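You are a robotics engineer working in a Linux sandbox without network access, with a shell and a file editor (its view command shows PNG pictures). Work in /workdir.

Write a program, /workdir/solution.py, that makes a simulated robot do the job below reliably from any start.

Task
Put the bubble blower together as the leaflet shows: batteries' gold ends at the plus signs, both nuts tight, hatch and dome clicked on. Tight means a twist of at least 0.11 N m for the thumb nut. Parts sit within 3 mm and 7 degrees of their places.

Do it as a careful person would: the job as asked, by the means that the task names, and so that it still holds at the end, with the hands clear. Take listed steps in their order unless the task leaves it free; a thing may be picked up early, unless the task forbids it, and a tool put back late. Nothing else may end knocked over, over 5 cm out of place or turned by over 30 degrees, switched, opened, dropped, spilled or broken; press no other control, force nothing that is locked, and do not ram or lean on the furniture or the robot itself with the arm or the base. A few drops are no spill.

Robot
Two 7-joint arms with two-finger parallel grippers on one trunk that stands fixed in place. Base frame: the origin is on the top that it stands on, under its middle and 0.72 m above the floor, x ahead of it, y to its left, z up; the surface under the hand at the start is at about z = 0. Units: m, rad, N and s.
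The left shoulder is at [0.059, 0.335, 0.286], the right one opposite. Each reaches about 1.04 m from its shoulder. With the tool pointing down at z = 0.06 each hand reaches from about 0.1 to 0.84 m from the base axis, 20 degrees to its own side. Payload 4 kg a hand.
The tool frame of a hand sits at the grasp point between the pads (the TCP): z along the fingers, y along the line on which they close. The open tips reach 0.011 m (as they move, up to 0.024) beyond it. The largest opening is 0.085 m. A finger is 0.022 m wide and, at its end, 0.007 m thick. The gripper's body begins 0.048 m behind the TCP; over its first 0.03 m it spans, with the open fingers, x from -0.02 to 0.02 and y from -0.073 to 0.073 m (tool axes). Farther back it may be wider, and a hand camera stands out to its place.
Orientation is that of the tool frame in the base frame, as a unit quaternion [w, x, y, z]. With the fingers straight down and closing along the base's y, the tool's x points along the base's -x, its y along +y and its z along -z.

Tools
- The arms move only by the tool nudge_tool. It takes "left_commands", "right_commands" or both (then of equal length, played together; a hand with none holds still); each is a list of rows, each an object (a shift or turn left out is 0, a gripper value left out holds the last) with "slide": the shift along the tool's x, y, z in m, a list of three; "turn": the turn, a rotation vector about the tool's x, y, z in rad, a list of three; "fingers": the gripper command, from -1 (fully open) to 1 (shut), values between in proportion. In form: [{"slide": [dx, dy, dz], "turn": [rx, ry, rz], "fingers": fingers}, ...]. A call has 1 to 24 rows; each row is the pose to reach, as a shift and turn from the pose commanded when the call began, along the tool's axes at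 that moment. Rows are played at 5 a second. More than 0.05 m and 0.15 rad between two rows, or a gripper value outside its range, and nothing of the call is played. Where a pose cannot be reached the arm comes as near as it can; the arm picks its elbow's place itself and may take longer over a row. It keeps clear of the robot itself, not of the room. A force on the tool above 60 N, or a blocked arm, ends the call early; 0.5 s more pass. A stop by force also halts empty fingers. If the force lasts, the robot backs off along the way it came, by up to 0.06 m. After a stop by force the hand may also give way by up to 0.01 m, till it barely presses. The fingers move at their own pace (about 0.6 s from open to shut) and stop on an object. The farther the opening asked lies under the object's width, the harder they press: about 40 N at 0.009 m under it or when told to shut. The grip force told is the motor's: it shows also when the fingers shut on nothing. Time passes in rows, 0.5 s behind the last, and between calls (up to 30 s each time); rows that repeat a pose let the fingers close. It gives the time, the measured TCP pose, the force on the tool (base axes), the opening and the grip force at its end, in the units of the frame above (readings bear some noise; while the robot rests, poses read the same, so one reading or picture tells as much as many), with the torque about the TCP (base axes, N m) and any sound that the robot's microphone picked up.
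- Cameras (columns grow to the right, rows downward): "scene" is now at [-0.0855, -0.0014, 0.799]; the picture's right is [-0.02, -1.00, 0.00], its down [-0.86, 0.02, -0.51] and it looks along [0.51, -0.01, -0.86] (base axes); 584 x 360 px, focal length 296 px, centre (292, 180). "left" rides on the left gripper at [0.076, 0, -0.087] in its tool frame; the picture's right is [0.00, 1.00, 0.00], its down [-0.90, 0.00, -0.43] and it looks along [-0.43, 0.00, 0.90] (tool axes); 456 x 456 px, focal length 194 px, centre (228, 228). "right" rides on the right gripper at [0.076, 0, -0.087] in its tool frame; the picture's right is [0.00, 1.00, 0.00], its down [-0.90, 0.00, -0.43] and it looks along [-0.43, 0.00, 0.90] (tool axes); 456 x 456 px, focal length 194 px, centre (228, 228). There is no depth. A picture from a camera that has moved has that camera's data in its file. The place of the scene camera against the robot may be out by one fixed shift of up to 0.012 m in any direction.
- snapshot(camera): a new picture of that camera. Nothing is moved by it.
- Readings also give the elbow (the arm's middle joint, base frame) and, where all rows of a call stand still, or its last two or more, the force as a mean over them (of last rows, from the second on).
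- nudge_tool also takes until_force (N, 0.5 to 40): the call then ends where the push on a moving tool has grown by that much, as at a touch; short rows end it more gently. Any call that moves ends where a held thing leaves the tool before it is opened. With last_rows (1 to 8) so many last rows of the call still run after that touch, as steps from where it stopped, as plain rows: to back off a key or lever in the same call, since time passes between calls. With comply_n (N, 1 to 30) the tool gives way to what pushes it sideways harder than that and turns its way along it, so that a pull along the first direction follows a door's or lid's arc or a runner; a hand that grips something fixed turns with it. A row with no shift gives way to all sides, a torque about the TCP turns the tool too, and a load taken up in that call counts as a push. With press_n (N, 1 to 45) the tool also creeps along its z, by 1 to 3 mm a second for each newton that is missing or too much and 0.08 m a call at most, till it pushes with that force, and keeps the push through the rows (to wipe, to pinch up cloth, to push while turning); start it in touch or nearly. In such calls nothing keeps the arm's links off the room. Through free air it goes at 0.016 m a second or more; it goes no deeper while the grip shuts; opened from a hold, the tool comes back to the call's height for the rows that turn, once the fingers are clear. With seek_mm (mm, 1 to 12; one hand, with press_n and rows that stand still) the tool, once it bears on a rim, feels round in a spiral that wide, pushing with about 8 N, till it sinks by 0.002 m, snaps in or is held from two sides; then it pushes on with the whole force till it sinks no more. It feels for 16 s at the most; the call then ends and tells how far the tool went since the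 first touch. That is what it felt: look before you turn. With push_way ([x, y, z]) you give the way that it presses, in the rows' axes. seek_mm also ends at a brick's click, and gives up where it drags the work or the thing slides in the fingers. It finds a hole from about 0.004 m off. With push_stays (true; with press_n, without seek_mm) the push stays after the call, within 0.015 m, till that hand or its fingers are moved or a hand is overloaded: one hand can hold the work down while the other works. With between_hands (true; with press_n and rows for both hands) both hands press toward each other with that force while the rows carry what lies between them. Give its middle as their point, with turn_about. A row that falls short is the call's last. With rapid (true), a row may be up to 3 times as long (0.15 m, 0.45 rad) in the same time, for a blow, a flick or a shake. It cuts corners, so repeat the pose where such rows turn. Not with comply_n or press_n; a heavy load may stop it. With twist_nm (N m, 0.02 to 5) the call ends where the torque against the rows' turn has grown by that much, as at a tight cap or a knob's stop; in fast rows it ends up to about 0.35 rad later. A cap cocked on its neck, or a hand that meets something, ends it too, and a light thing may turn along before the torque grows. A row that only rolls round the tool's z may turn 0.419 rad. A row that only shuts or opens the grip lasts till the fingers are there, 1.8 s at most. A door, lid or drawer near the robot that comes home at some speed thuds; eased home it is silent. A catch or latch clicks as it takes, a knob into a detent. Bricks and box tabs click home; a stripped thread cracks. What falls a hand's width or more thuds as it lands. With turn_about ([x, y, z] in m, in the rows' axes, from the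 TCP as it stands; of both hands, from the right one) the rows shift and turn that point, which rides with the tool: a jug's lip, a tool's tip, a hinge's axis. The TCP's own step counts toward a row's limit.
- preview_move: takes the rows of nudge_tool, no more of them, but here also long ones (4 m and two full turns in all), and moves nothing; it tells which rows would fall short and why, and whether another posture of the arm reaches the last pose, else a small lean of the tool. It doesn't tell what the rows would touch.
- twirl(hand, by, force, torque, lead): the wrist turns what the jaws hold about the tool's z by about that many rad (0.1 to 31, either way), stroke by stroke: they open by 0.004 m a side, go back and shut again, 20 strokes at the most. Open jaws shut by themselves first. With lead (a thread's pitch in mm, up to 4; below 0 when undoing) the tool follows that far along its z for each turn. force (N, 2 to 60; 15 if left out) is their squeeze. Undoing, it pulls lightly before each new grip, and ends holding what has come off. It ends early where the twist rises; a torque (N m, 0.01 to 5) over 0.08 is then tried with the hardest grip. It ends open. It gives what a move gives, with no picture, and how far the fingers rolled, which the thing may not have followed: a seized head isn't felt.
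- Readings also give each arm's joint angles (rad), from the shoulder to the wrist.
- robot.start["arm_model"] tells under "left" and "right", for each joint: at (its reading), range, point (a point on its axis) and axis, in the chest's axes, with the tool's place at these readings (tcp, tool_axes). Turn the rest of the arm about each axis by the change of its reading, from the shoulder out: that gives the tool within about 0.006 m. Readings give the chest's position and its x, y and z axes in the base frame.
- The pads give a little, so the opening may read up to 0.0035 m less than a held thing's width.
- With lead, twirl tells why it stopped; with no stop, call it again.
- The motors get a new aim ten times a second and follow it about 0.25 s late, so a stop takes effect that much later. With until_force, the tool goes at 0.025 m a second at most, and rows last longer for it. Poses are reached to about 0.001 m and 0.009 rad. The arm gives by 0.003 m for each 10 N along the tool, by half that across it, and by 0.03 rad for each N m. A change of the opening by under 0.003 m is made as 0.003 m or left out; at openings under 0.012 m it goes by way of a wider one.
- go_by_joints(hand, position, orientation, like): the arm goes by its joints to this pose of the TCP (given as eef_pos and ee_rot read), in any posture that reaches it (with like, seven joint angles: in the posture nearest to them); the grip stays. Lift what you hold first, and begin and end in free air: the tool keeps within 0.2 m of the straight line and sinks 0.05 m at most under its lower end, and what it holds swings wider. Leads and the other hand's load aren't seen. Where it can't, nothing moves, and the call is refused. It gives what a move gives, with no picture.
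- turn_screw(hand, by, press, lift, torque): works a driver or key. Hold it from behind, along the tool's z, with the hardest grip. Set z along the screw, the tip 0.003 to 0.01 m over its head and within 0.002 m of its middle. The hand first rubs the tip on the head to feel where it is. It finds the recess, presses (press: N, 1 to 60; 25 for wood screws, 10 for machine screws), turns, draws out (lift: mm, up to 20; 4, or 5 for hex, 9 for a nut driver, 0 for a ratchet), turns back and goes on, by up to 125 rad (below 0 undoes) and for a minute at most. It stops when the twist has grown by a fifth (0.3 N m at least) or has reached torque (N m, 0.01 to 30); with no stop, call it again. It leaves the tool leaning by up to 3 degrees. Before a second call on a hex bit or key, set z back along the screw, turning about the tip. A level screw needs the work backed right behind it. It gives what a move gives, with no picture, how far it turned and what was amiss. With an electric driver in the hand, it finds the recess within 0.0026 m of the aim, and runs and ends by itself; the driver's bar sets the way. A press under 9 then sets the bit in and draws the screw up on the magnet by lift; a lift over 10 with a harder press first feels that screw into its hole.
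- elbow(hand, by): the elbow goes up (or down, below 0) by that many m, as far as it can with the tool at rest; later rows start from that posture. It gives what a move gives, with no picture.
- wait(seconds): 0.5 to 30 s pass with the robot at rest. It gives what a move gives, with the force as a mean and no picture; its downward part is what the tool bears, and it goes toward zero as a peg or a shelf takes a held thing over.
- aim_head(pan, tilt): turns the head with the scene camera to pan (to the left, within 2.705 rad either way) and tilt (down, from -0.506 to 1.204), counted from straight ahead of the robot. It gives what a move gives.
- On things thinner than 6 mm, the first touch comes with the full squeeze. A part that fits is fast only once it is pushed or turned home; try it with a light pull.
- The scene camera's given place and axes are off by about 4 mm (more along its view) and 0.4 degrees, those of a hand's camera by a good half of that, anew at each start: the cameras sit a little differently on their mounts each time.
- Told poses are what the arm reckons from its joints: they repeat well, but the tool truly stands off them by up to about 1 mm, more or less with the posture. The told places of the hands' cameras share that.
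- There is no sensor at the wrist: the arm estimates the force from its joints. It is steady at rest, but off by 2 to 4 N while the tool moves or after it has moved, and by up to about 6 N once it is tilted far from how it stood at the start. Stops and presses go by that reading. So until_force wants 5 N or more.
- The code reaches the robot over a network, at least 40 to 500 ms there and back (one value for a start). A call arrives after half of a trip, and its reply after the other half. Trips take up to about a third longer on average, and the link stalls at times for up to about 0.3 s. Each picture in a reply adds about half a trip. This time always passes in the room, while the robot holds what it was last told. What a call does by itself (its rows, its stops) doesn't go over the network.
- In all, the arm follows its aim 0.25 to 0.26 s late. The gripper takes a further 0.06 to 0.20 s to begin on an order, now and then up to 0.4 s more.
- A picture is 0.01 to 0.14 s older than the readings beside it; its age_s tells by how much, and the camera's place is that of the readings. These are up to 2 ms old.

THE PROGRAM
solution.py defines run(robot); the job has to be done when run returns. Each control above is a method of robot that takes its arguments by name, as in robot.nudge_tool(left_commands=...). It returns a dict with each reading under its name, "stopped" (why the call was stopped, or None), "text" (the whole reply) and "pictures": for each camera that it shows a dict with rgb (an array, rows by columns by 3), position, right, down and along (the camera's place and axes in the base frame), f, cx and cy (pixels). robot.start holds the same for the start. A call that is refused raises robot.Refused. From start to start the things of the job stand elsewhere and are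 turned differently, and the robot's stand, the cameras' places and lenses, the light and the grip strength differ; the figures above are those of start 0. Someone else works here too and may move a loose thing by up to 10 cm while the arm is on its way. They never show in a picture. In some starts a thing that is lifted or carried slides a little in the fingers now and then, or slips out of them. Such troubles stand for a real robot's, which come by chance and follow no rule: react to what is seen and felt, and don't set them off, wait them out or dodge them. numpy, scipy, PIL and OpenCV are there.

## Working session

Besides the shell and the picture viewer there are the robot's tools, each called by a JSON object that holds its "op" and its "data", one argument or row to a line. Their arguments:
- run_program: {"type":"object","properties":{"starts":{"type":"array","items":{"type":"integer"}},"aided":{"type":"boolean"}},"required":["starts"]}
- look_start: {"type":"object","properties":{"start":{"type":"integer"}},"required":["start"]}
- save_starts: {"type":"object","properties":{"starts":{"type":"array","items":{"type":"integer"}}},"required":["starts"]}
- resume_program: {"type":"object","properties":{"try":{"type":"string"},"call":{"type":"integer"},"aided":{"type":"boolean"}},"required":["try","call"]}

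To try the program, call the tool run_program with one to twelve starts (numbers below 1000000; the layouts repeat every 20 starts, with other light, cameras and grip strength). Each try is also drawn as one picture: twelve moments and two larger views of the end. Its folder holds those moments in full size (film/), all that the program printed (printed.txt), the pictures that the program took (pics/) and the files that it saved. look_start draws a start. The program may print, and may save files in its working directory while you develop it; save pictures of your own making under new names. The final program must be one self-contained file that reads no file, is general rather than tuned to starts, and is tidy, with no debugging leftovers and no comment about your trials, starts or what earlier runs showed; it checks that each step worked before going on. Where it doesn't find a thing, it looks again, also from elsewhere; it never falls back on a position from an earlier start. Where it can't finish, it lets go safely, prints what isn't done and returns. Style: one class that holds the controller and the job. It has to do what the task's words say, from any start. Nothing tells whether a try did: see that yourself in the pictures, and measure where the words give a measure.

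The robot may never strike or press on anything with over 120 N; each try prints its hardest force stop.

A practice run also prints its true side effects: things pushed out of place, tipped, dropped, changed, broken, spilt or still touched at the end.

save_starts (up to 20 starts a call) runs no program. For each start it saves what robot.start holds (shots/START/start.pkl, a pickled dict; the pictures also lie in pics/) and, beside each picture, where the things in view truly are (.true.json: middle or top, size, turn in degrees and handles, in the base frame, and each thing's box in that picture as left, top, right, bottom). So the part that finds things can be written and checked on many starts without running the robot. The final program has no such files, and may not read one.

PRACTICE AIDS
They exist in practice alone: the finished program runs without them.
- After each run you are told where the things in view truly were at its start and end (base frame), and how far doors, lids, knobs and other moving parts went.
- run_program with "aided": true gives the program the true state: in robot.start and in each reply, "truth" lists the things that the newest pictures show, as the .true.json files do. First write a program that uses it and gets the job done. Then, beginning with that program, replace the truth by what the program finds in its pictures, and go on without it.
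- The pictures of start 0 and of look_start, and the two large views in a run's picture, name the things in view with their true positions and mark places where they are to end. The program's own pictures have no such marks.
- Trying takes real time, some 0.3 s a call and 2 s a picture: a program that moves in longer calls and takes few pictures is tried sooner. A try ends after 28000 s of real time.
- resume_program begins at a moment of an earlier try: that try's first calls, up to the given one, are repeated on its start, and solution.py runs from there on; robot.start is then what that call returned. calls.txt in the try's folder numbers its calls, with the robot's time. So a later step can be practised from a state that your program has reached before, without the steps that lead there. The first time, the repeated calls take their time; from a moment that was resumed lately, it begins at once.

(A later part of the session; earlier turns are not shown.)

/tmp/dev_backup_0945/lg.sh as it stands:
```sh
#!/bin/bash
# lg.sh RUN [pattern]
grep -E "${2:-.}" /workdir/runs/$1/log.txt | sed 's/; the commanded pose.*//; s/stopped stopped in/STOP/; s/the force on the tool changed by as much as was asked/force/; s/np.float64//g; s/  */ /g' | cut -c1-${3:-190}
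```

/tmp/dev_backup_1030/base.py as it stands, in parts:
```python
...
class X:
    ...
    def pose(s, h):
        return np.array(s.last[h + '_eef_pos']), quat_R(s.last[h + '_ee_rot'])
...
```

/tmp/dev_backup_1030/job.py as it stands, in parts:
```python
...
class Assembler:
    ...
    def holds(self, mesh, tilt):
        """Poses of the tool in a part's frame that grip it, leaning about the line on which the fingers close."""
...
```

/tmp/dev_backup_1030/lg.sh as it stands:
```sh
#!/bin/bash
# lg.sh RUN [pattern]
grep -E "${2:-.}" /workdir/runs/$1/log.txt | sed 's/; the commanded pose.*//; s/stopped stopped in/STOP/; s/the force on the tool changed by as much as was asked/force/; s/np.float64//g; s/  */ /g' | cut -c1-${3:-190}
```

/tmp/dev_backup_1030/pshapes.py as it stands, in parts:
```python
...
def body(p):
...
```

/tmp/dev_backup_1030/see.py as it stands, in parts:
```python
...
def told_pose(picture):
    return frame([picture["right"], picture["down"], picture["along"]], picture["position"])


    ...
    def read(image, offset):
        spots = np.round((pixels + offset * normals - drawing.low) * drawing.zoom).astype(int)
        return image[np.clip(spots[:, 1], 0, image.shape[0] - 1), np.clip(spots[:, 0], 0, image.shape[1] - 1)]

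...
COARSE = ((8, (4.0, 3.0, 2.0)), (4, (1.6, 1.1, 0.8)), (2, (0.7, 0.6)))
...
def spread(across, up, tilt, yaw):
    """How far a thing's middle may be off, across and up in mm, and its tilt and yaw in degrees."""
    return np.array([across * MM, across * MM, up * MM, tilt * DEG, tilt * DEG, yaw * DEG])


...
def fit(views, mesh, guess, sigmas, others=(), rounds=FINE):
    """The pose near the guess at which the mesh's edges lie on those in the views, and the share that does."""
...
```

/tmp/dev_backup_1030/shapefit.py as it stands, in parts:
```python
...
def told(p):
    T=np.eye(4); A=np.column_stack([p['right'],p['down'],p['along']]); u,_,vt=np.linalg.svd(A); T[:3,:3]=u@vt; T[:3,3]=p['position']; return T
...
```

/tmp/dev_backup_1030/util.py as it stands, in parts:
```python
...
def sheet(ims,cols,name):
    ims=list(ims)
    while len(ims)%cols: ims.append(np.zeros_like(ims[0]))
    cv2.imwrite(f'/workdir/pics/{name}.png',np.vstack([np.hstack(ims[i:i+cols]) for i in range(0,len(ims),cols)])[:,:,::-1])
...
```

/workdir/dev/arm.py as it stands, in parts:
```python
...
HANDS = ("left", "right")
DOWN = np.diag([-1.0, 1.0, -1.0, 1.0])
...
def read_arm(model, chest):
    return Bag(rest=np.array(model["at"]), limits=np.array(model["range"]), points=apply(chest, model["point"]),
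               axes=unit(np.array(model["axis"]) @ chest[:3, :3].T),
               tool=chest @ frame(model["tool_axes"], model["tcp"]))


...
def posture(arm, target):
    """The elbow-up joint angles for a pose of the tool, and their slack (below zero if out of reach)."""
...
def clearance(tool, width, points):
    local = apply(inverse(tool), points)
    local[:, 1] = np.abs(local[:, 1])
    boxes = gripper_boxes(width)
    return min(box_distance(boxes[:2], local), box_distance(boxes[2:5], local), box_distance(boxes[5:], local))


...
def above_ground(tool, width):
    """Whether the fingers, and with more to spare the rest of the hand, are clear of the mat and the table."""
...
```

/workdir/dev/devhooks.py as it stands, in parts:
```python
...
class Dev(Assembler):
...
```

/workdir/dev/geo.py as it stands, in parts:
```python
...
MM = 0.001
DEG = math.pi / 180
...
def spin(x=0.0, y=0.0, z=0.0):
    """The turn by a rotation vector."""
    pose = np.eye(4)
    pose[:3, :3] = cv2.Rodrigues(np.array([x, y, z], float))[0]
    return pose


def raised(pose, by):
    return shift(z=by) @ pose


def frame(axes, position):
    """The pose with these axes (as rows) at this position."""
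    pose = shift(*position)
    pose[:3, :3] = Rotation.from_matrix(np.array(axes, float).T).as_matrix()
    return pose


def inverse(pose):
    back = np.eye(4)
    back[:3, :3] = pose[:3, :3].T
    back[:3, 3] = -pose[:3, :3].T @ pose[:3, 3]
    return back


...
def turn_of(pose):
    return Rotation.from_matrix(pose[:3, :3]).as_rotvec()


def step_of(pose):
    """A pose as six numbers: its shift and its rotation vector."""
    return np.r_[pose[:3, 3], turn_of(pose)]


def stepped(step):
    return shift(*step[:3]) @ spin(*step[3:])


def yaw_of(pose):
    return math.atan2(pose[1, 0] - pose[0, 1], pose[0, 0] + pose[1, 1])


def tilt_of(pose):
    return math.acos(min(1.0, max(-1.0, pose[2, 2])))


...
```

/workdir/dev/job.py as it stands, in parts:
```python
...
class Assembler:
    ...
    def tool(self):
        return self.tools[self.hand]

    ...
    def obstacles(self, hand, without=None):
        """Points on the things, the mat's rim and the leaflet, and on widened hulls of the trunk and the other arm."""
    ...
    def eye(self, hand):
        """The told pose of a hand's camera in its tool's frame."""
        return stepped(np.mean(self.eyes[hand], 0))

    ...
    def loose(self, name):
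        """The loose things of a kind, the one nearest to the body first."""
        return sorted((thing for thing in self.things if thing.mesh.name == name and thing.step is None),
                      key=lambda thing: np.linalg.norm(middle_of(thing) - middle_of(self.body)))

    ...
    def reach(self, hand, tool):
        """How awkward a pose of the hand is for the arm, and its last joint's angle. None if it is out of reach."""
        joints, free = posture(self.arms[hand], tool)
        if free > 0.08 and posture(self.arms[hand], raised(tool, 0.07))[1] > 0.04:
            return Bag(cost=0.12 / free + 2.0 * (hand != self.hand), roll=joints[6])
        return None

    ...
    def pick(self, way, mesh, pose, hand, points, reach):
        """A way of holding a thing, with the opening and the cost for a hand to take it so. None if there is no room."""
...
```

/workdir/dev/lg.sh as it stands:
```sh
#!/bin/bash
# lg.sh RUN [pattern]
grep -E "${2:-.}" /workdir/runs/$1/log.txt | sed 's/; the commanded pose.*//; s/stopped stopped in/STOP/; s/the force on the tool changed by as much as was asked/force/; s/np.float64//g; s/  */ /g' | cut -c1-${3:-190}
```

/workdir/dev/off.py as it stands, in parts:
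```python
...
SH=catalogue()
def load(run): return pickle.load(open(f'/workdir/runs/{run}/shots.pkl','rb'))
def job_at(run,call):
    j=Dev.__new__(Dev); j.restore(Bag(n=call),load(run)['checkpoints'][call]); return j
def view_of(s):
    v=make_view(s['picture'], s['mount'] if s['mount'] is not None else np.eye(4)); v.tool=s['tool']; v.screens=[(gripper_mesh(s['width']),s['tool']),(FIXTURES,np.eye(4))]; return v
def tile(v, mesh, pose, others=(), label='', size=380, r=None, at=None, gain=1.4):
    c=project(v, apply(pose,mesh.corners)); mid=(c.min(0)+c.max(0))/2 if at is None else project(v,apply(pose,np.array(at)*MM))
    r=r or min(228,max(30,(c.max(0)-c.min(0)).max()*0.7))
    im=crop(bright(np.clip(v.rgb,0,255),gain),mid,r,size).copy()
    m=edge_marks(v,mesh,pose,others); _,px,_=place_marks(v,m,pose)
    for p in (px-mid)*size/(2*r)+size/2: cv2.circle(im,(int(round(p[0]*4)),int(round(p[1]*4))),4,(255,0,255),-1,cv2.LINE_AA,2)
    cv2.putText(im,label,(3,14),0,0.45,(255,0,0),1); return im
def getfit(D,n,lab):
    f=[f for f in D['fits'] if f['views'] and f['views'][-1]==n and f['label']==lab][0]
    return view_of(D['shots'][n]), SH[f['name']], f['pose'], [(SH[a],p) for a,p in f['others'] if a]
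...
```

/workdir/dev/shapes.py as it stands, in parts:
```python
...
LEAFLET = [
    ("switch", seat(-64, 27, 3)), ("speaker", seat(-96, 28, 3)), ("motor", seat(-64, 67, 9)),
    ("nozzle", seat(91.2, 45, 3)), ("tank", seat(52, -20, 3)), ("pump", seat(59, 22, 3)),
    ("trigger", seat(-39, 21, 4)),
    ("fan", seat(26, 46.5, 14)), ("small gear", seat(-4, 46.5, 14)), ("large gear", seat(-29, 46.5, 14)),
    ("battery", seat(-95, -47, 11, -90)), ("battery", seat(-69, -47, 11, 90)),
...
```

View /workdir/pics/s1.png

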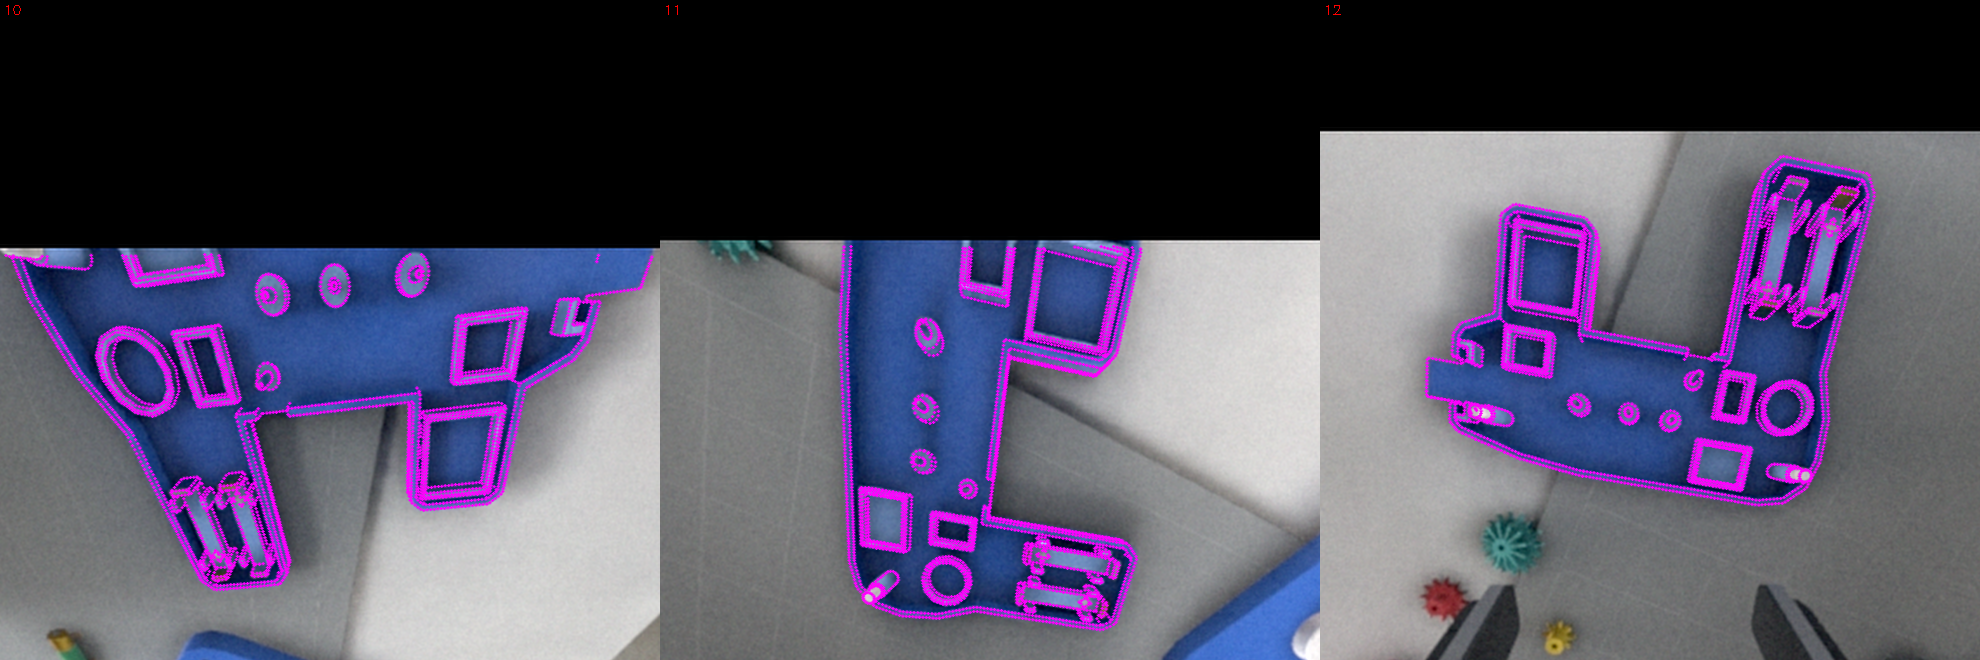

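```bash
cd /workdir; sed -n '/\[176|76\] == switch/,/verified motor/p' runs/025_start111/log.txt | cut -c1-200; for r in 025_start104 025_start109; do dev/lg.sh $r insert | awk '{print $5,$6,$7,$8}' | tr '\n' ';'; echo; done; cat > /tmp/s3.py <<'E'
exec(open('/workdir/dev/off.py').read())
D=load('025_start111'); ims=[]
for n in (30,31,32):
    v,m,p,o=getfit(D,n,'load'); ims.append(tile(v,m,p,o,str(n),size=500,r=70))
    v,mb,pb,o=getfit(D,n,'body'); ims.append(tile(v,mb,pb,o,str(n),size=500,r=100,at=(-64,27,10)))
sheet(ims[::2]+ims[1::2],3,'s1')
E
python /tmp/s3.py
```

```text
[176|76] == switch ('right', 2.7, 'direct', 0.014, '[245.3  26.1  42.5] yaw -133.3 tilt 0.0')
[183|78]    look switch #27/1 [245.8  26.5   6.3] yaw -41.8 tilt 0.1 0.8
[188|81]    near switch #28/2 [245.5  26.8   6.4] yaw -41.5 tilt 0.2 0.76
[190|83]    held switch #29/1 [243.4  27.7   6.4] yaw -41.0 tilt 0.3 0.72
[190|83] width 0.0123 0.012 35.0 in hand [-1.6  0.3 -0.2] yaw -0.9 tilt 0.3
[195|86]    load switch #30/1 [509.1  56.2  62.8] yaw -76.4 tilt 0.7 0.6 0.21
[195|86]    body body #30/1 [550.6 131.8   7. ] yaw 103.3 tilt 0.4 0.72 [ 1.5 -0.7 -0.3] yaw -0.2 tilt 0.4
[198|88]    load switch #31/1 [538.2  63.6  23.2] yaw -77.0 tilt 0.4 0.63 0.09
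[198|88]    body body #31/2 [550.6 132.1   7.3] yaw 103.3 tilt 0.2 0.7 [ 0.2 -0.   0.2] yaw 0.0 tilt 0.2
[200|89] stopped stopped in row 5 (right hand): the force on the tool changed by as much as was asked; the commanded pose now lies on the row's line, as far along as the tool got
[200|89] insert [0. 0.] tool [ 0.64  2.53 -6.3 ] [-2.2, 0.3, 2.2]
[202|91]    load switch #32/1 [538.4  66.4  23.8] yaw -76.2 tilt 0.3 0.68 0.12
[202|91]    body body #32/1 [550.8 132.1   7.4] yaw 103.4 tilt 0.2 0.72 [-0.  -0.3  0.1] yaw 0.0 tilt 0.1
[204|92] insert [0. 0.] tool [-0.15  3.1   0.2 ] [-0.1, -0.5, 1.3]
[207|94] placed switch False [([-61.2, 27.4, 30.0], 178, 2)]
[210|97]    body body #34/2 [550.4 131.5   7.5] yaw 103.4 tilt 0.1 0.66 [-0.5  0.6  0.1] yaw 0.0 tilt 0.3
[210|97] verified switch 0 [([-63.3, 26.9, 17.0], 178, 0)]
[210|97] CHECKPOINT 1 speaker cpu 50
[210|97] == speaker ('right', 2.5, 'direct', 0.014, '[201.3 197.3  37.7] yaw -27.2 tilt 0.0')
[215|99]    look speaker #35/1 [200.4 196.4  -0.5] yaw 122.7 tilt 0.2 0.85
[219|102]    near speaker #36/2 [200.4 196.2   0.6] yaw 122.6 tilt 0.4 0.8
[221|104]    held speaker #37/1 [200.9 196.8   0.6] yaw 122.6 tilt 0.3 0.8
[221|104] width 0.0241 0.024 35.0 in hand [-1.4  0.4  0.2] yaw -0.3 tilt 0.3
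[227|107]    load speaker #38/1 [551.4   3.6  63.1] yaw 73.4 tilt 0.3 0.78 0.09
[227|107]    body body #38/1 [550.7 131.4   7.3] yaw 103.3 tilt 0.2 0.74 [-0.2 -0.3 -0.2] yaw -0.1 tilt 0.3
[230|109]    load speaker #39/1 [544.5  32.   22.2] yaw 73.3 tilt 0.5 0.68 0.08
[230|109]    body body #39/2 [550.6 131.4   7.2] yaw 103.3 tilt 0.3 0.72 [ 0.1  0.  -0.2] yaw 0.0 tilt 0.1
[232|110] insert [0. 0.] tool [-1.64  1.36 -0.54] [-1.1, -0.1, 2.0]
[235|112] placed speaker False [([-94.9, 28.6, 26.0], 61, 1)]
[237|115]    body body #41/2 [550.7 131.    7.4] yaw 103.6 tilt 0.8 0.65 [-0.4  0.   0.2] yaw 0.3 tilt 0.5
[237|115]    confirm speaker #41/2 [546.1  31.4  11.4] yaw 73.9 tilt 0.6 0.71 0.6506686 [0.3 0.1 0.9] yaw 0.2 tilt 0.5
[237|115] verified speaker 1 [([-95.1, 27.6, 15.0], 61, 0)]
[237|115] CHECKPOINT 2 motor cpu 51
[237|115] == motor ('right', 2.2, 'direct', 0.014, '[ 417.7 -141.9   37.8] yaw -63.8 tilt 0.0')
[240|117]    look motor #42/1 [ 419.3 -142.7    6. ] yaw 115.5 tilt 0.3 0.76
[244|120]    near motor #43/2 [ 419.3 -142.8    6.6] yaw 115.8 tilt 0.6 0.73
[245|122]    held motor #44/1 [ 420.1 -142.9    6.7] yaw 115.6 tilt 0.6 0.73
[245|122] width 0.02 0.02 34.7 in hand [-1.1  0.8 -0.4] yaw -0.0 tilt 0.3
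[250|125]    load motor #45/1 [506.5  24.9  64.7] yaw 104.3 tilt 0.8 0.64 0.19
[250|125]    body body #45/1 [550.6 130.7   6.9] yaw 103.3 tilt 0.6 0.72 [-0.3  0.1 -0.5] yaw -0.3 tilt 0.3
[252|127]    load motor #46/1 [499.6  53.   25.3] yaw 102.8 tilt 0.8 0.66 0.36
[252|127]    body body #46/2 [550.6 130.7   6.8] yaw 103.3 tilt 0.5 0.71 [ 0.1  0.  -0.1] yaw -0.0 tilt 0.1
[255|128] insert [0. 0.] tool [-1.15  0.99  0.05] [-1.6, -0.2, 2.1]
[258|130] placed motor False [([-49.1, 67.6, 27.0], -1, 0)]
[260|133]    body body #48/2 [550.4 130.4   7.1] yaw 103.5 tilt 0.7 0.69 [-0.2  0.2  0.3] yaw 0.2 tilt 0.3
[260|133] verified motor 2 [([-49.3, 66.7, 18.0], -1, 0)]
tool [-0.84 -0.42 -0.3;tool [ 0.41 -0.36;tool [ 0.29 0.78;tool [ 0.06 0.45;tool [ 0.18 0.7;tool [-0.05 0.52 -7.07];tool [ 0.03 0.03;] tool [ 0.19;] tool [ 0.18;tool [ 0.94 -0.26;-0.0006] tool [ 0.2;tool [0.99 0.89 0.6;tool [-1.19 0.69 -0.11];tool [-0.3 0.05 -0.64];tool [-0.93 0.14 -0.81];tool [ 0.37 -0.45;tool [ 0.18 -0.16;tool [-0.33 -0.41 -0.66];tool [-1.33 0.48 -3.37];tool [-0.34 -0.1 -3.74];tool [ 0.06 0.28;tool [-0.56 1.55 -1.19];
tool [ 0.78 -3.16;tool [ 0.05 1.04;tool [-0.2 0.75 0.03];tool [ 1.19 -3.11;tool [ 0.5 -2.48;tool [ 1.23 -2.72;tool [ 1.61 -2.71;tool [ 1.01 -3.09;tool [ 1.91 -1.94;tool [ 0.55 -2.18;tool [ 2. -1.98;tool [-0.27 0.31 0.66];tool [-1.39 -2.5 1.39];tool [ 0.63 0.87;tool [-0.55 0.13 -3.09];tool [-0.78 0.73 -3.89];tool [-0.91 -0.43 -0.4;tool [ 0.2 -0.08;
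```

View /workdir/pics/s1.png

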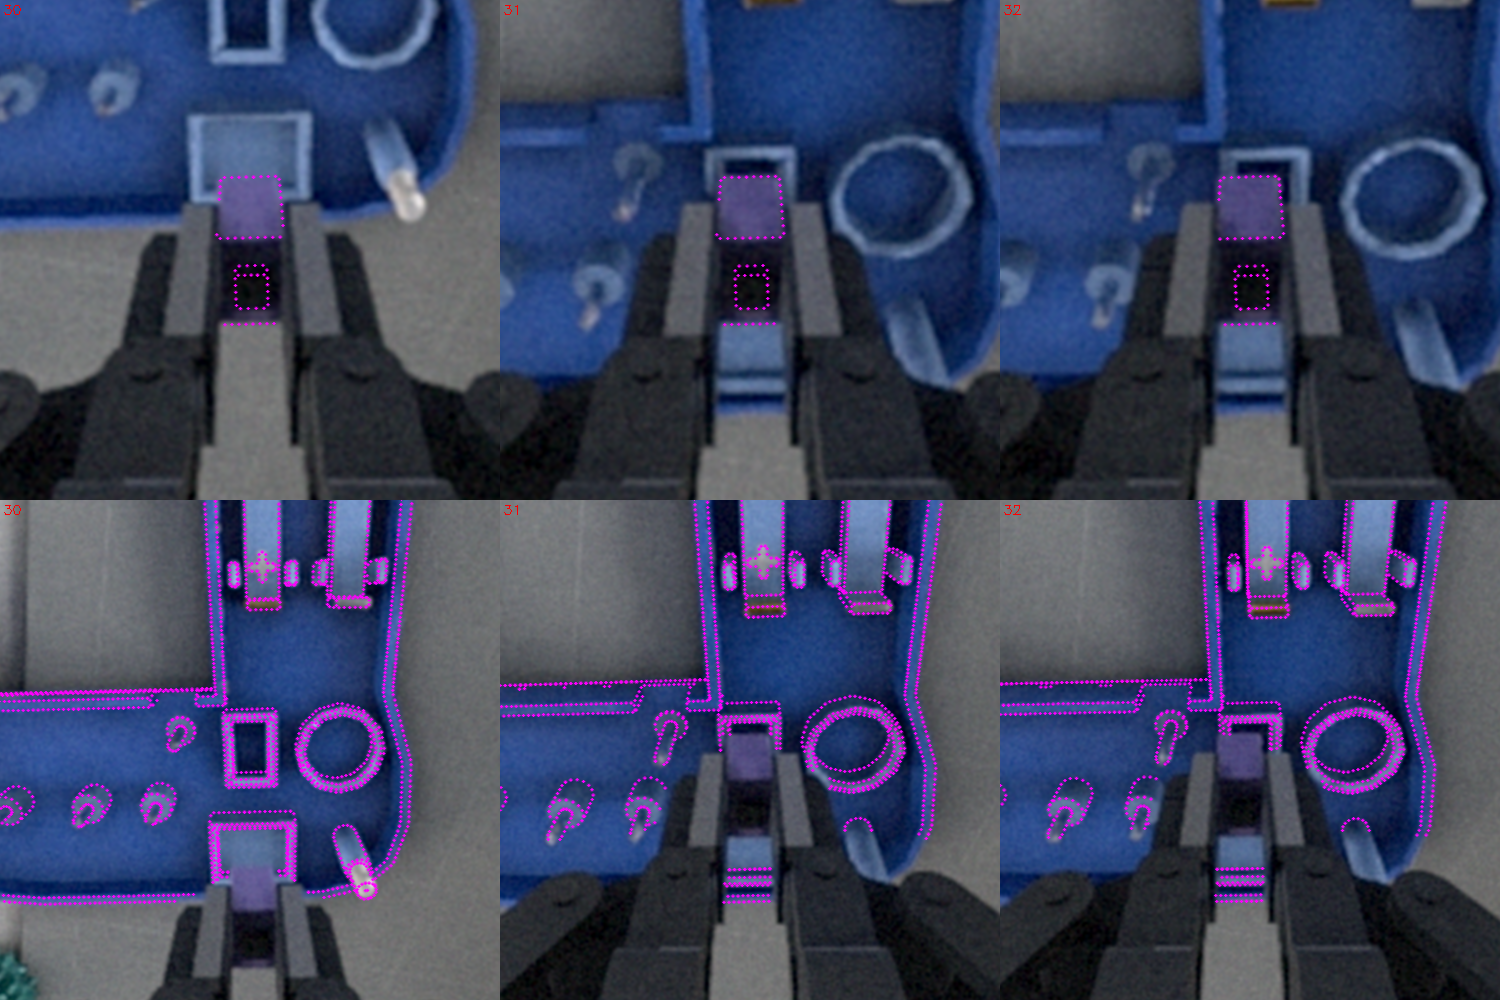

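```bash
cd /workdir; cat > /tmp/s4.py <<'E'
exec(open('/workdir/dev/off.py').read())
for run in ('025_start111','025_start109','025_start104'):
    D=load(run); print(run)
    for call,blob in D['checkpoints'].items():
        c=pickle.loads(blob); h=c['vars']['hand']; st=c['state']
        w,x,y,z=st[h+'_ee_rot']; T=frame(Rotation.from_quat([x,y,z,w]).as_matrix().T,st[h+'_eef_pos'])
        print(call,h,(step_of(inverse(c['vars']['tools'][h])@T)*[1e3,1e3,1e3,57.3,57.3,57.3]).round(2),np.round(st[h+'_joint angles'],2))
    print((np.array(c['vars']['eyes']['right'])*[1e3,1e3,1e3,57.3,57.3,57.3]).round(2))
E
python /tmp/s4.py | head -75
```

```text
025_start111
32 right [-0.08  2.38 -0.41 -0.16  0.09  0.11] [ 1.07  0.65  0.3   1.6  -0.14  0.73 -0.35]
44 right [0. 0. 0. 0. 0. 0.] [ 1.8   0.87  0.4   1.7   0.34  1.06 -2.37]
53 right [ 1.83  1.24  0.18 -0.05  0.12  0.08] [ 1.53  0.55  0.22  1.91 -0.17  0.7  -2.4 ]
66 right [0. 0. 0. 0. 0. 0.] [ 0.03  0.94 -0.72  1.93 -0.28  0.7  -1.04]
76 right [ 1.54  1.51 -0.35  0.04  0.15  0.  ] [ 1.34  0.7   0.44  1.65 -0.36  0.88 -1.97]
97 right [-0.38  2.7  -0.12 -0.02 -0.   -0.  ] [ 0.75  0.73 -0.11  1.51  0.09  0.91 -0.16]
115 right [-0.81  0.13 -0.38 -0.26  0.05 -0.2 ] [ 0.14  0.84 -0.55  1.4   0.46  1.02  1.55]
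133 right [-1.43  0.17 -0.12 -0.17 -0.03 -0.21] [ 0.24  0.78 -0.54  1.52  0.46  0.96  1.42]
159 left [-0.16 -0.75  0.19  0.03  0.11  0.07] [ 0.1   0.52  0.18  1.93 -0.15  0.7   0.97]
171 left [0. 0. 0. 0. 0. 0.] [0.81 0.74 0.13 1.61 0.08 1.02 0.56]
180 left [-0.61 -0.37 -0.23  0.1  -0.01  0.09] [ 0.39  0.68 -0.11  1.61  0.09  0.86  1.3 ]
198 left [-0.2  -0.14  0.02 -0.05  0.06 -0.06] [ 0.15  0.65  0.17  1.65 -0.15  0.85  0.9 ]
216 left [-0.25 -0.77 -0.68 -0.02  0.19 -0.12] [ 0.16  0.58  0.16  1.8  -0.14  0.77  0.9 ]
235 left [ 0.24  0.6  -0.58 -0.12  0.06 -0.17] [ 0.84  0.87  0.34  1.23 -0.28  1.09 -2.33]
247 left [0. 0. 0. 0. 0. 0.] [ 0.96  0.7   0.37  1.71 -0.1   0.91 -2.18]
256 left [ 0.75  0.59 -0.34 -0.22 -0.16  0.01] [ 0.95  0.58  0.42  1.87 -0.33  0.75 -2.46]
274 left [ 0.34  0.41 -0.28 -0.06  0.01  0.09] [ 0.87  0.67  0.35  1.62 -0.28  0.89 -2.28]
292 left [ 0.11  0.7  -0.15 -0.29  0.13 -0.1 ] [ 0.89  0.83  0.47  1.34 -0.38  1.07 -2.69]
311 left [ 0.07  0.4   0.63 -0.07 -0.    0.24] [ 0.24  1.09 -0.9   1.03  0.79  1.33  2.42]
324 left [0. 0. 0. 0. 0. 0.] [0.7  1.06 0.1  0.96 0.29 0.77 2.31]
331 left [-0.15 -0.56 -0.48  0.1   0.01  0.12] [ 0.72  1.11  0.3   0.68 -0.28  1.38  0.26]
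350 right [-0.45  1.73 -0.37 -0.21  0.21 -0.01] [ 0.59  0.82 -0.22  1.32  0.19  1.03 -0.05]
368 right [-1.59  1.25 -0.68 -0.12  0.08  0.18] [ 0.19  1.19 -0.57  0.68  0.28  1.29  1.31]
376 right [-0.79  2.2   0.1  -0.02 -0.04  0.02] [ 0.56  1.08 -0.19  0.72  0.17  1.35  0.57]
396 left [-0.17  0.54 -0.52 -0.18  0.13 -0.07] [ 0.23  0.89 -0.02  1.08  0.02  1.18  1.62]
411 left [0. 0. 0. 0. 0. 0.] [ 0.6   0.75 -0.01  1.38  0.01  1.02  1.29]
426 left [0. 0. 0. 0. 0. 0.] [ 0.32  0.54 -0.02  1.8  -0.    0.81  1.49]
445 right [0. 0. 0. 0. 0. 0.] [ 0.66  0.95 -0.25  0.95  0.21  1.28  0.93]
[[ 75.98   0.9  -87.45 -19.96 -19.91  88.36]
 [ 76.3    0.73 -87.19 -20.27 -20.07  88.34]
 [ 75.54   1.55 -87.83 -20.09 -20.13  88.35]
 [ 76.3    1.69 -87.19 -20.17 -20.04  88.35]
 [ 75.88   1.43 -87.79 -20.19 -19.72  88.37]
 [ 75.68   1.84 -87.27 -19.74 -19.75  88.41]
 [ 75.39   1.03 -87.64 -19.85 -19.84  88.38]
 [ 75.95   1.05 -87.9  -19.89 -19.8   88.4 ]
 [ 76.28   1.4  -87.6  -19.97 -19.92  88.39]
 [ 75.57   1.32 -87.49 -19.95 -19.9   88.42]
 [ 76.     1.44 -87.4  -19.99 -19.95  88.45]
 [ 76.     1.31 -87.81 -20.34 -19.88  88.3 ]
 [ 76.77   0.65 -87.99 -19.8  -20.12  88.49]
 [ 76.21  -1.21 -87.01 -19.98 -20.11  88.22]]
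025_start109
29 right [ 1.28 -2.12  0.37 -0.06  0.26  0.01] [ 1.18  0.52  0.47  1.91 -0.24  0.59 -0.26]
47 right [ 2.44 -1.28  0.08 -0.14  0.27  0.01] [ 0.96  0.76  0.36  1.48 -0.3   0.96 -0.  ]
59 right [0. 0. 0. 0. 0. 0.] [ 0.05  1.   -0.96  2.21 -0.22 -0.    1.58]
70 right [ 0.55  0.41  0.2   0.02  0.01 -0.07] [ 0.68  0.69 -0.13  1.73 -0.26  0.79  1.93]
88 right [ 0.34  0.16  0.09 -0.03  0.12 -0.15] [ 0.37  1.16 -0.09  0.56  0.08  1.42  2.71]
107 right [-1.63 -0.86 -0.39  0.05 -0.05  0.01] [ 0.76  1.16  0.92  0.78 -0.82  1.46 -2.26]
131 right [ 1.89 -2.25  0.48 -0.18  0.28 -0.06] [ 1.25  0.54  0.35  1.93 -0.26  0.71 -0.21]
149 right [ 1.51 -2.14  0.3  -0.11  0.18 -0.04] [ 1.2   0.68  0.36  1.63 -0.29  0.87 -0.22]
167 right [ 1.81 -1.83 -0.06 -0.02  0.19 -0.01] [ 1.19  0.62  0.37  1.77 -0.28  0.8  -0.15]
185 right [ 1.05 -2.33 -0.   -0.    0.32  0.05] [ 1.13  0.86  0.5   1.31 -0.42  1.08 -0.58]
203 right [ 1.69 -2.16  0.18 -0.14  0.21 -0.07] [ 1.06  0.59  0.33  1.8  -0.26  0.79  0.06]
221 right [ 1.85 -2.16  0.32 -0.09  0.25 -0.04] [ 1.04  0.65  0.38  1.68 -0.29  0.86 -0.04]
239 right [ 1.73 -1.32  0.42 -0.21  0.2  -0.05] [ 0.82  0.6   0.24  1.75 -0.18  0.81  0.55]
265 left [ 0.06  0.38 -0.53 -0.33  0.02 -0.06] [ 0.93  1.08  0.91  0.99 -0.78  1.37 -2.31]
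289 right [ 1.23 -2.38 -0.03  0.03  0.26 -0.09] [ 0.84  1.13  0.32  0.62 -0.29  1.41 -0.66]
297 right [ 2.53 -1.39 -0.28 -0.12  0.19  0.08] [ 0.91  0.81  0.18  1.3  -0.15  1.04 -0.19]
318 left [-0.14  1.17 -0.24 -0.17  0.3  -0.11] [ 0.62  0.52  0.2   1.83 -0.14  0.79 -0.34]
333 left [0. 0. 0. 0. 0. 0.] [ 0.75  1.02  0.55  0.88 -0.49  1.34 -1.9 ]
348 left [0. 0. 0. 0. 0. 0.] [ 0.99  0.68  0.43  1.56 -0.34  0.96 -1.5 ]
365 left [0. 0. 0. 0. 0. 0.] [ 0.81  0.8   0.42  1.3  -0.34  1.11 -1.41]
[[ 76.02  -1.48 -87.66 -19.83 -19.86  88.33]
 [ 76.12  -1.38 -87.66 -19.87 -19.88  88.31]
 [ 76.07  -1.27 -87.68 -20.   -20.    88.44]
 [ 75.8   -1.56 -87.34 -19.86 -19.86  88.34]
 [ 76.03  -1.02 -87.48 -20.01 -19.7   88.34]
 [ 76.02  -1.39 -87.58 -19.85 -19.96  88.38]
 [ 75.96  -1.51 -87.6  -19.81 -19.86  88.37]
 [ 76.12  -1.36 -87.85 -19.82 -19.78  88.32]
 [ 76.33  -1.46 -87.36 -19.83 -19.91  88.37]
 [ 76.54  -2.18 -87.39 -20.   -19.76  88.35]
 [ 76.32  -1.75 -87.51 -19.92 -19.75  88.35]
```

```bash
cd /workdir; ls shots | head -50 | tr '\n' ' '; cat > /tmp/s5.py <<'E'
exec(open('/workdir/dev/off.py').read())
import glob
for p in sorted(glob.glob('/workdir/shots/*/start.pkl'))[:8]:
    st=pickle.load(open(p,'rb'))
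    out=[]
    for h in HANDS:
        w,x,y,z=st[h+'_ee_rot']; T=frame(Rotation.from_quat([x,y,z,w]).as_matrix().T,st[h+'_eef_pos'])
        chest=frame(st["chest axes"], st["chest position"]); arm=read_arm(st['arm_model'][h],chest)
        out.append((step_of(inverse(T)@told_pose(st['pictures'][h]))*[1e3,1e3,1e3,57.3,57.3,57.3]).round(2))
        out.append((step_of(inverse(arm.tool)@told_pose(st['pictures'][h]))*[1e3,1e3,1e3,57.3,57.3,57.3]).round(2)[:3])
    print(p.split('/')[-2],*out,st['chest position'])
for run in ('025_start111','025_start109','025_start104','025_start107'):
    D=load(run)
    for hand in HANDS:
        A,b,A2,b2=[],[],[],[]
        for call,blob in D['checkpoints'].items():
            c=pickle.loads(blob); h=c['vars']['hand']; st=c['state']
            w,x,y,z=st[h+'_ee_rot']; T=frame(Rotation.from_quat([x,y,z,w]).as_matrix().T,st[h+'_eef_pos'])
            if h!=hand or np.abs(T-c['vars']['tools'][h]).max()<1e-9: continue
            E=stepped(np.mean(c['vars']['eyes'][h],0)); told=c['vars']['tools'][h]@E
            A.append(np.hstack([np.eye(3),T[:3,:3]])); b.append(told[:3,3]-T[:3,3])
            b2.append(turn_of(told@inverse(T@E)))
        if len(A)>3:
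            A=np.vstack(A); b=np.hstack(b); b2=np.hstack(b2)
            x=np.linalg.solve(A.T@A+np.diag([0,0,1,0,0,0.]),A.T@b); x2=np.linalg.solve(A.T@A+np.diag([0,0,1,0,0,0.]),A.T@b2)
            print(run,hand,len(b)//3,'d,e',(x*1e3).round(2),'res',((A@x-b).reshape(-1,3).std(0)*1e3).round(2),'rot',(x2*57.3).round(2),((A@x2-b2).reshape(-1,3).std(0)*57.3).round(2))
E
python /tmp/s5.py
```

```text
0 1 10 11 12 13 14 15 16 17 18 19 2 3 4 5 6 7 8 9 0 [ 76.3    0.1  -86.6  -20.06 -20.07  88.39] [ 76.49   0.04 -86.55] [ 74.6    0.25 -87.3  -20.02 -20.06  88.33] [ 74.8    0.4  -87.29] [0.0002, -0.0, 0.2858]
1 [ 76.1    0.37 -86.8  -19.85 -20.04  88.4 ] [ 76.33   0.32 -86.77] [ 74.7   -0.7  -87.4  -19.89 -20.04  88.41] [ 74.89  -0.62 -87.41] [0.0002, -0.0, 0.2857]
10 [ 75.4   -0.47 -86.6  -19.92 -19.95  88.45] [ 75.32  -0.49 -86.74] [ 76.9    0.57 -87.5  -19.93 -19.93  88.39] [ 76.82   0.54 -87.84] [0.0001, 0.0, 0.2856]
11 [ 76.     0.2  -86.8  -19.9  -20.04  88.32] [ 75.99   0.29 -86.65] [ 75.05  -0.7  -87.2  -19.83 -19.95  88.33] [ 75.04  -0.75 -87.22] [0.0, 0.0, 0.2858]
12 [ 76.13  -0.17 -86.65 -20.04 -19.88  88.51] [ 76.44  -0.12 -86.49] [ 74.63   0.33 -87.55 -19.98 -19.92  88.36] [ 74.79   0.41 -87.37] [0.0001, -0.0, 0.2859]
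13 [ 75.6    0.4  -86.7  -20.09 -20.03  88.4 ] [ 75.57   0.34 -86.62] [ 75.93  -0.8  -87.55 -19.97 -20.03  88.36] [ 75.88  -0.91 -87.61] [0.0, -0.0, 0.2857]
14 [ 75.6    0.4  -86.9  -19.96 -19.93  88.43] [ 75.71   0.41 -86.86] [ 75.22  -0.95 -87.25 -20.   -19.9   88.42] [ 75.04  -0.86 -87.23] [-0.0001, -0.0, 0.2857]
15 [ 76.3    0.25 -86.8  -20.03 -20.06  88.38] [ 76.37   0.32 -86.69] [ 74.8   -0.65 -87.3  -20.05 -20.07  88.33] [ 74.97  -0.72 -87.41] [-0.0, 0.0, 0.2858]
025_start111 left 11 d,e [ -0.11  -0.51   0.01  75.78   0.   -86.65] res [0.17 0.29 0.4 ] rot [-0.02  0.08  0.    0.08 -0.05 -0.  ] [0.09 0.09 0.12]
025_start111 right 9 d,e [ -0.24   1.52   0.11  75.83   0.16 -87.15] res [0.47 0.3  0.26] rot [ 0.01  0.06 -0.01  0.09 -0.06 -0.  ] [0.05 0.1  0.12]
025_start109 right 14 d,e [ -0.49  -1.38   0.1   75.67  -0.1  -87.32] res [0.43 0.25 0.21] rot [ 0.    0.13 -0.03  0.03 -0.13 -0.  ] [0.05 0.06 0.06]
025_start104 left 8 d,e [ -0.33  -0.55  -0.09  75.74   0.04 -86.72] res [0.27 0.21 0.27] rot [ 0.08 -0.02 -0.03  0.07  0.01  0.  ] [0.07 0.07 0.06]
025_start104 right 10 d,e [  0.23   1.17   0.05  75.87  -0.15 -87.18] res [0.36 0.25 0.4 ] rot [ 0.05 -0.03 -0.04  0.07  0.05 -0.05] [0.07 0.05 0.11]
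025_start107 right 28 d,e [ -0.71  -0.97   0.2   75.7    0.25 -87.23] res [0.27 0.33 0.35] rot [-0.06 -0.11 -0.07  0.04  0.03 -0.04] [0.06 0.11 0.05]
```

```bash
cd /workdir; cat > /tmp/s6.py <<'E'
exec(open('/workdir/dev/off.py').read())
say=lambda T:Dev.say(None,T)
for run in ('025_start111','025_start109'):
    D=load(run); print(run)
    k=0
    for f in D['fits']:
        if f['label']=='found' and len(f['views'])>2 and min(f['views'])>12:
            out=[]
            for n in f['views']:
                v=view_of(D['shots'][n])
                p,s=fit([v],SH[f['name']],f['pose'],spread(3,0.05,0.05,0.1),[],COARSE)
                d=p[:3,3]-f['pose'][:3,3]
                out.append(f"  #{n} {D['shots'][n]['hand'][0]} yaw {yaw_of(v.tool@DOWN)/DEG:.0f} tilt {tilt_of(v.tool@DOWN)/DEG:.0f} cam {((v.camera[:3,3]-f['pose'][:3,3])*1e3).round()} d {(d*1e3).round(1)[:2]} in tool {(d@v.tool[:3,:3]*1e3).round(1)[:2]} {s:.2f}")
            print(f['name'],say(f['pose']),f['extra'][-1]); print('\n'.join(out))
E
python /tmp/s6.py
```

```text
025_start111
switch [250.7  21.1  12. ] yaw 140.9 tilt 90.0 err [-1.6 -0.4 -0. ] true tilt 90 yaw -38.0
  #16 r yaw 142 tilt 0 cam [  7. -74. 170.] d [1.1 0.6] in tool [ 0.5 -1.1] 0.77
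  #17 r yaw 142 tilt 0 cam [ 74.  16. 170.] d [-0.1  1.2] in tool [-0.8 -0.9] 0.78
  #18 r yaw 172 tilt 0 cam [-16.  83. 168.] d [-0.3 -0.1] in tool [-0.3  0.1] 0.76
  #19 r yaw 112 tilt 0 cam [-83. -10. 169.] d [ 0.6 -0.7] in tool [ 0.9 -0.3] 0.75
switch [245.3  26.1   6. ] yaw -43.3 tilt 0.0 err [-1.7  0.1 -0.9] true tilt 0 yaw -42.0
  #23 r yaw 170 tilt 0 cam [ -6.  80. 175.] d [-0.3 -0.4] in tool [-0.3  0.5] 0.74
  #24 r yaw 110 tilt 0 cam [-77. -12. 176.] d [ 0.9 -0.8] in tool [ 1.1 -0.6] 0.77
  #25 r yaw 110 tilt 0 cam [  9. -83. 176.] d [1.1 0.7] in tool [-0.3 -1.3] 0.76
  #26 r yaw 110 tilt 0 cam [ 80.   4. 176.] d [-0.1  1.1] in tool [-1.  -0.3] 0.75
tank [418.9  73.9   6. ] yaw 13.3 tilt 0.0 err [-0.1 -0.1 -0.8] true tilt 0 yaw 14.0
  #62 l yaw 135 tilt 0 cam [ 43.  70. 177.] d [0.  0.6] in tool [-0.4 -0.4] 0.79
  #63 l yaw 75 tilt 0 cam [-67.  41. 180.] d [-0.2 -0.5] in tool [0.5 0. ] 0.79
  #64 l yaw 75 tilt 0 cam [-39. -68. 178.] d [ 0.5 -0.5] in tool [ 0.4 -0.6] 0.77
  #65 l yaw 75 tilt 0 cam [ 71. -40. 179.] d [0.3 0.2] in tool [-0.3 -0.2] 0.79
fan [419.4  73.9   6.1] yaw 116.1 tilt 0.0 err [-0.6 -0.1 -0.4] true tilt 0 yaw -87.0
  #90 l yaw -58 tilt 0 cam [-58. -57. 177.] d [ 0.3 -0.3] in tool [-0.4  0. ] 0.64
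  #91 l yaw -58 tilt 15 cam [ 55. -56. 178.] d [0.2 0.1] in tool [-0.   0.2] 0.64
  #92 l yaw -58 tilt 0 cam [ 56.  56. 179.] d [0.1 0.5] in tool [0.3 0.3] 0.66
  #93 l yaw -58 tilt 0 cam [-57.  57. 177.] d [0.1 0.2] in tool [0.1 0.3] 0.68
battery [718.  -75.    5.9] yaw 177.9 tilt 0.0 err [-0.   0.  -1.1] true tilt 15 yaw 179.0
  #118 l yaw 135 tilt 15 cam [ 61.  56. 179.] d [-0.   0.4] in tool [-0.3 -0.2] 0.80
  #119 l yaw 134 tilt 15 cam [-52.  58. 179.] d [-0.3 -0.1] in tool [-0.1  0.3] 0.67
  #120 l yaw 135 tilt 0 cam [-54. -55. 178.] d [ 0.  -0.2] in tool [0.2 0.1] 0.68
025_start109
speaker [222.1  94.1   6. ] yaw -76.4 tilt 0.0 err [-0.9 -0.9 -0.6] true tilt 0 yaw 164.0
  #23 r yaw -66 tilt 0 cam [ 26.  79. 178.] d [ 0.  -0.3] in tool [-0.3 -0.1] 0.72
  #24 r yaw -66 tilt 0 cam [-78.  33. 177.] d [ 0.5 -0.3] in tool [-0.4  0.3] 0.78
  #25 r yaw -36 tilt 0 cam [-32. -69. 176.] d [0.1 0.4] in tool [0.1 0.3] 0.75
  #26 r yaw -36 tilt 15 cam [ 73. -23. 175.] d [-0.6  0.2] in tool [ 0.6 -0.2] 0.76
```

```bash
cd /workdir; cat > /tmp/s7.py <<'E'
exec(open('/workdir/dev/off.py').read())
print(step_of(spin(y=-25.4*DEG)@spin(z=math.pi/2))*57.3)
j=job_at('025_start111',159)
t=j.loose('tank')[0]; place=LEAFLET[4][1]; print(j.say(t.pose))
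for hand in HANDS:
    pts=j.obstacles(hand,t)
    for way in holds(t.mesh,0):
        r=j.reach(hand,t.pose@way.hold); p=r and j.pick(way,t.mesh,t.pose,hand,pts,r)
        tool=t.pose@way.hold
        ends=[]
        for turn in range(2):
            T=j.body.pose@place@spin(z=math.pi*turn)@way.hold
            ends.append((round(clearance(T,way.width+4*MM,pts)*1e3,1),bool(j.reach(hand,T))))
        print(hand,way.width,r and round(r.cost,1),p and round(p.cost,1),round(clearance(way.hold, way.width + 2 * MM, t.mesh.cloud)*1e3,2),above_ground(tool,way.width),ends)
E
python /tmp/s7.py
```

```text
[  0.           0.           0.         -19.92097166 -19.92097166  88.39632261]
[260.5 195.9   0. ] yaw -165.5 tilt 0.0
left 0.034 None None 1.25 True [(1.9, True), (1.9, True)]
left 0.034 None None 1.25 True [(1.9, True), (1.9, True)]
left 0.032 None None 1.2 True [(1.9, True), (1.9, True)]
left 0.032 None None 1.2 True [(1.9, True), (1.9, True)]
right 0.034 2.1 3.0 1.25 True [(1.9, False), (1.9, False)]
right 0.034 2.1 2.5 1.25 True [(1.9, False), (1.9, False)]
right 0.032 2.1 2.7 1.2 True [(1.9, False), (1.9, False)]
right 0.032 2.2 3.4 1.2 True [(1.9, False), (1.9, False)]
```

```bash
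cd /workdir; cat >> /tmp/s7.py <<'E'
print(j.arms['right'].limits.T, j.arms['right'].points)
for up in (0,0.07):
  for way in holds(t.mesh,0):
    T=raised(j.body.pose@place@way.hold,up); q,f=posture(j.arms['right'],T); print(j.say(T),q.round(2),round(f,2))
    T=raised(t.pose@way.hold,up); q,f=posture(j.arms['left'],T); print('    left',j.say(T),q.round(2),round(f,2))
E
python /tmp/s7.py | tail -26
```

```text
right 0.032 2.1 2.7 1.2 True [(1.9, False), (1.9, False)]
right 0.032 2.2 3.4 1.2 True [(1.9, False), (1.9, False)]
[[-3.05433 -2.19911 -3.05433  0.03491 -3.05433 -2.04204 -3.05433]
 [ 3.05433  2.19911  3.05433  2.53073  3.05433  2.04204  3.05433]] [[ 0.059934   -0.33001199  0.1576    ]
 [ 0.06003292 -0.33541201  0.2859    ]
 [ 0.13923182 -0.34092785  0.4809    ]
 [ 0.21463298 -0.33514293  0.6773    ]
 [ 0.36316021 -0.19897264  0.6235    ]
 [ 0.44047357 -0.1321881   0.5955    ]
 [ 0.43997361 -0.131988    0.428     ]]
[558.8 184.9  46.2] yaw 103.7 tilt 0.3 [ 0.81  1.3   0.03  0.41 -0.02  1.43 -2.13] 0.21
    left [260.5 195.9  36.9] yaw -165.5 tilt 0.0 [ 0.58  0.49 -0.    2.51  0.01  0.14 -0.85] 0.02
[558.8 184.9  46.2] yaw -76.3 tilt 0.3 [ 0.81  1.3   0.03  0.41 -0.02  1.43  1.01] 0.21
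    left [260.5 195.9  36.9] yaw 14.5 tilt 0.0 [ 0.58  0.49 -0.    2.51  0.01  0.14  2.29] 0.02
[558.8 184.9  46.4] yaw -166.3 tilt 0.3 [ 0.81  1.3   0.03  0.41 -0.02  1.43 -0.56] 0.21
    left [260.5 195.9  37.1] yaw -75.5 tilt 0.0 [ 0.58  0.49 -0.    2.51  0.01  0.14 -2.42] 0.02
[558.8 184.9  46.4] yaw 13.7 tilt 0.3 [ 0.81  1.3   0.03  0.41 -0.02  1.43  2.58] 0.21
    left [260.5 195.9  37.1] yaw 104.5 tilt 0.0 [ 0.58  0.49 -0.    2.51  0.01  0.14  0.72] 0.02
[558.8 184.9 116.2] yaw 103.7 tilt 0.3 [ 0.8   1.28  0.03  0.24 -0.02  1.63 -2.13] 0.04
    left [260.5 195.9 106.9] yaw -165.5 tilt 0.0 [ 0.57  0.23 -0.01  2.43  0.01  0.48 -0.84] 0.1
[558.8 184.9 116.2] yaw -76.3 tilt 0.3 [ 0.8   1.28  0.03  0.24 -0.02  1.63  1.01] 0.04
    left [260.5 195.9 106.9] yaw 14.5 tilt 0.0 [ 0.57  0.23 -0.01  2.43  0.01  0.48  2.3 ] 0.1
[558.8 184.9 116.4] yaw -166.3 tilt 0.3 [ 0.8   1.28  0.03  0.24 -0.02  1.63 -0.56] 0.04
    left [260.5 195.9 107.1] yaw -75.5 tilt 0.0 [ 0.57  0.23 -0.01  2.43  0.01  0.48 -2.41] 0.1
[558.8 184.9 116.4] yaw 13.7 tilt 0.3 [ 0.8   1.28  0.03  0.24 -0.02  1.63  2.58] 0.04
    left [260.5 195.9 107.1] yaw 104.5 tilt 0.0 [ 0.57  0.23 -0.01  2.43  0.01  0.48  0.73] 0.1
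```

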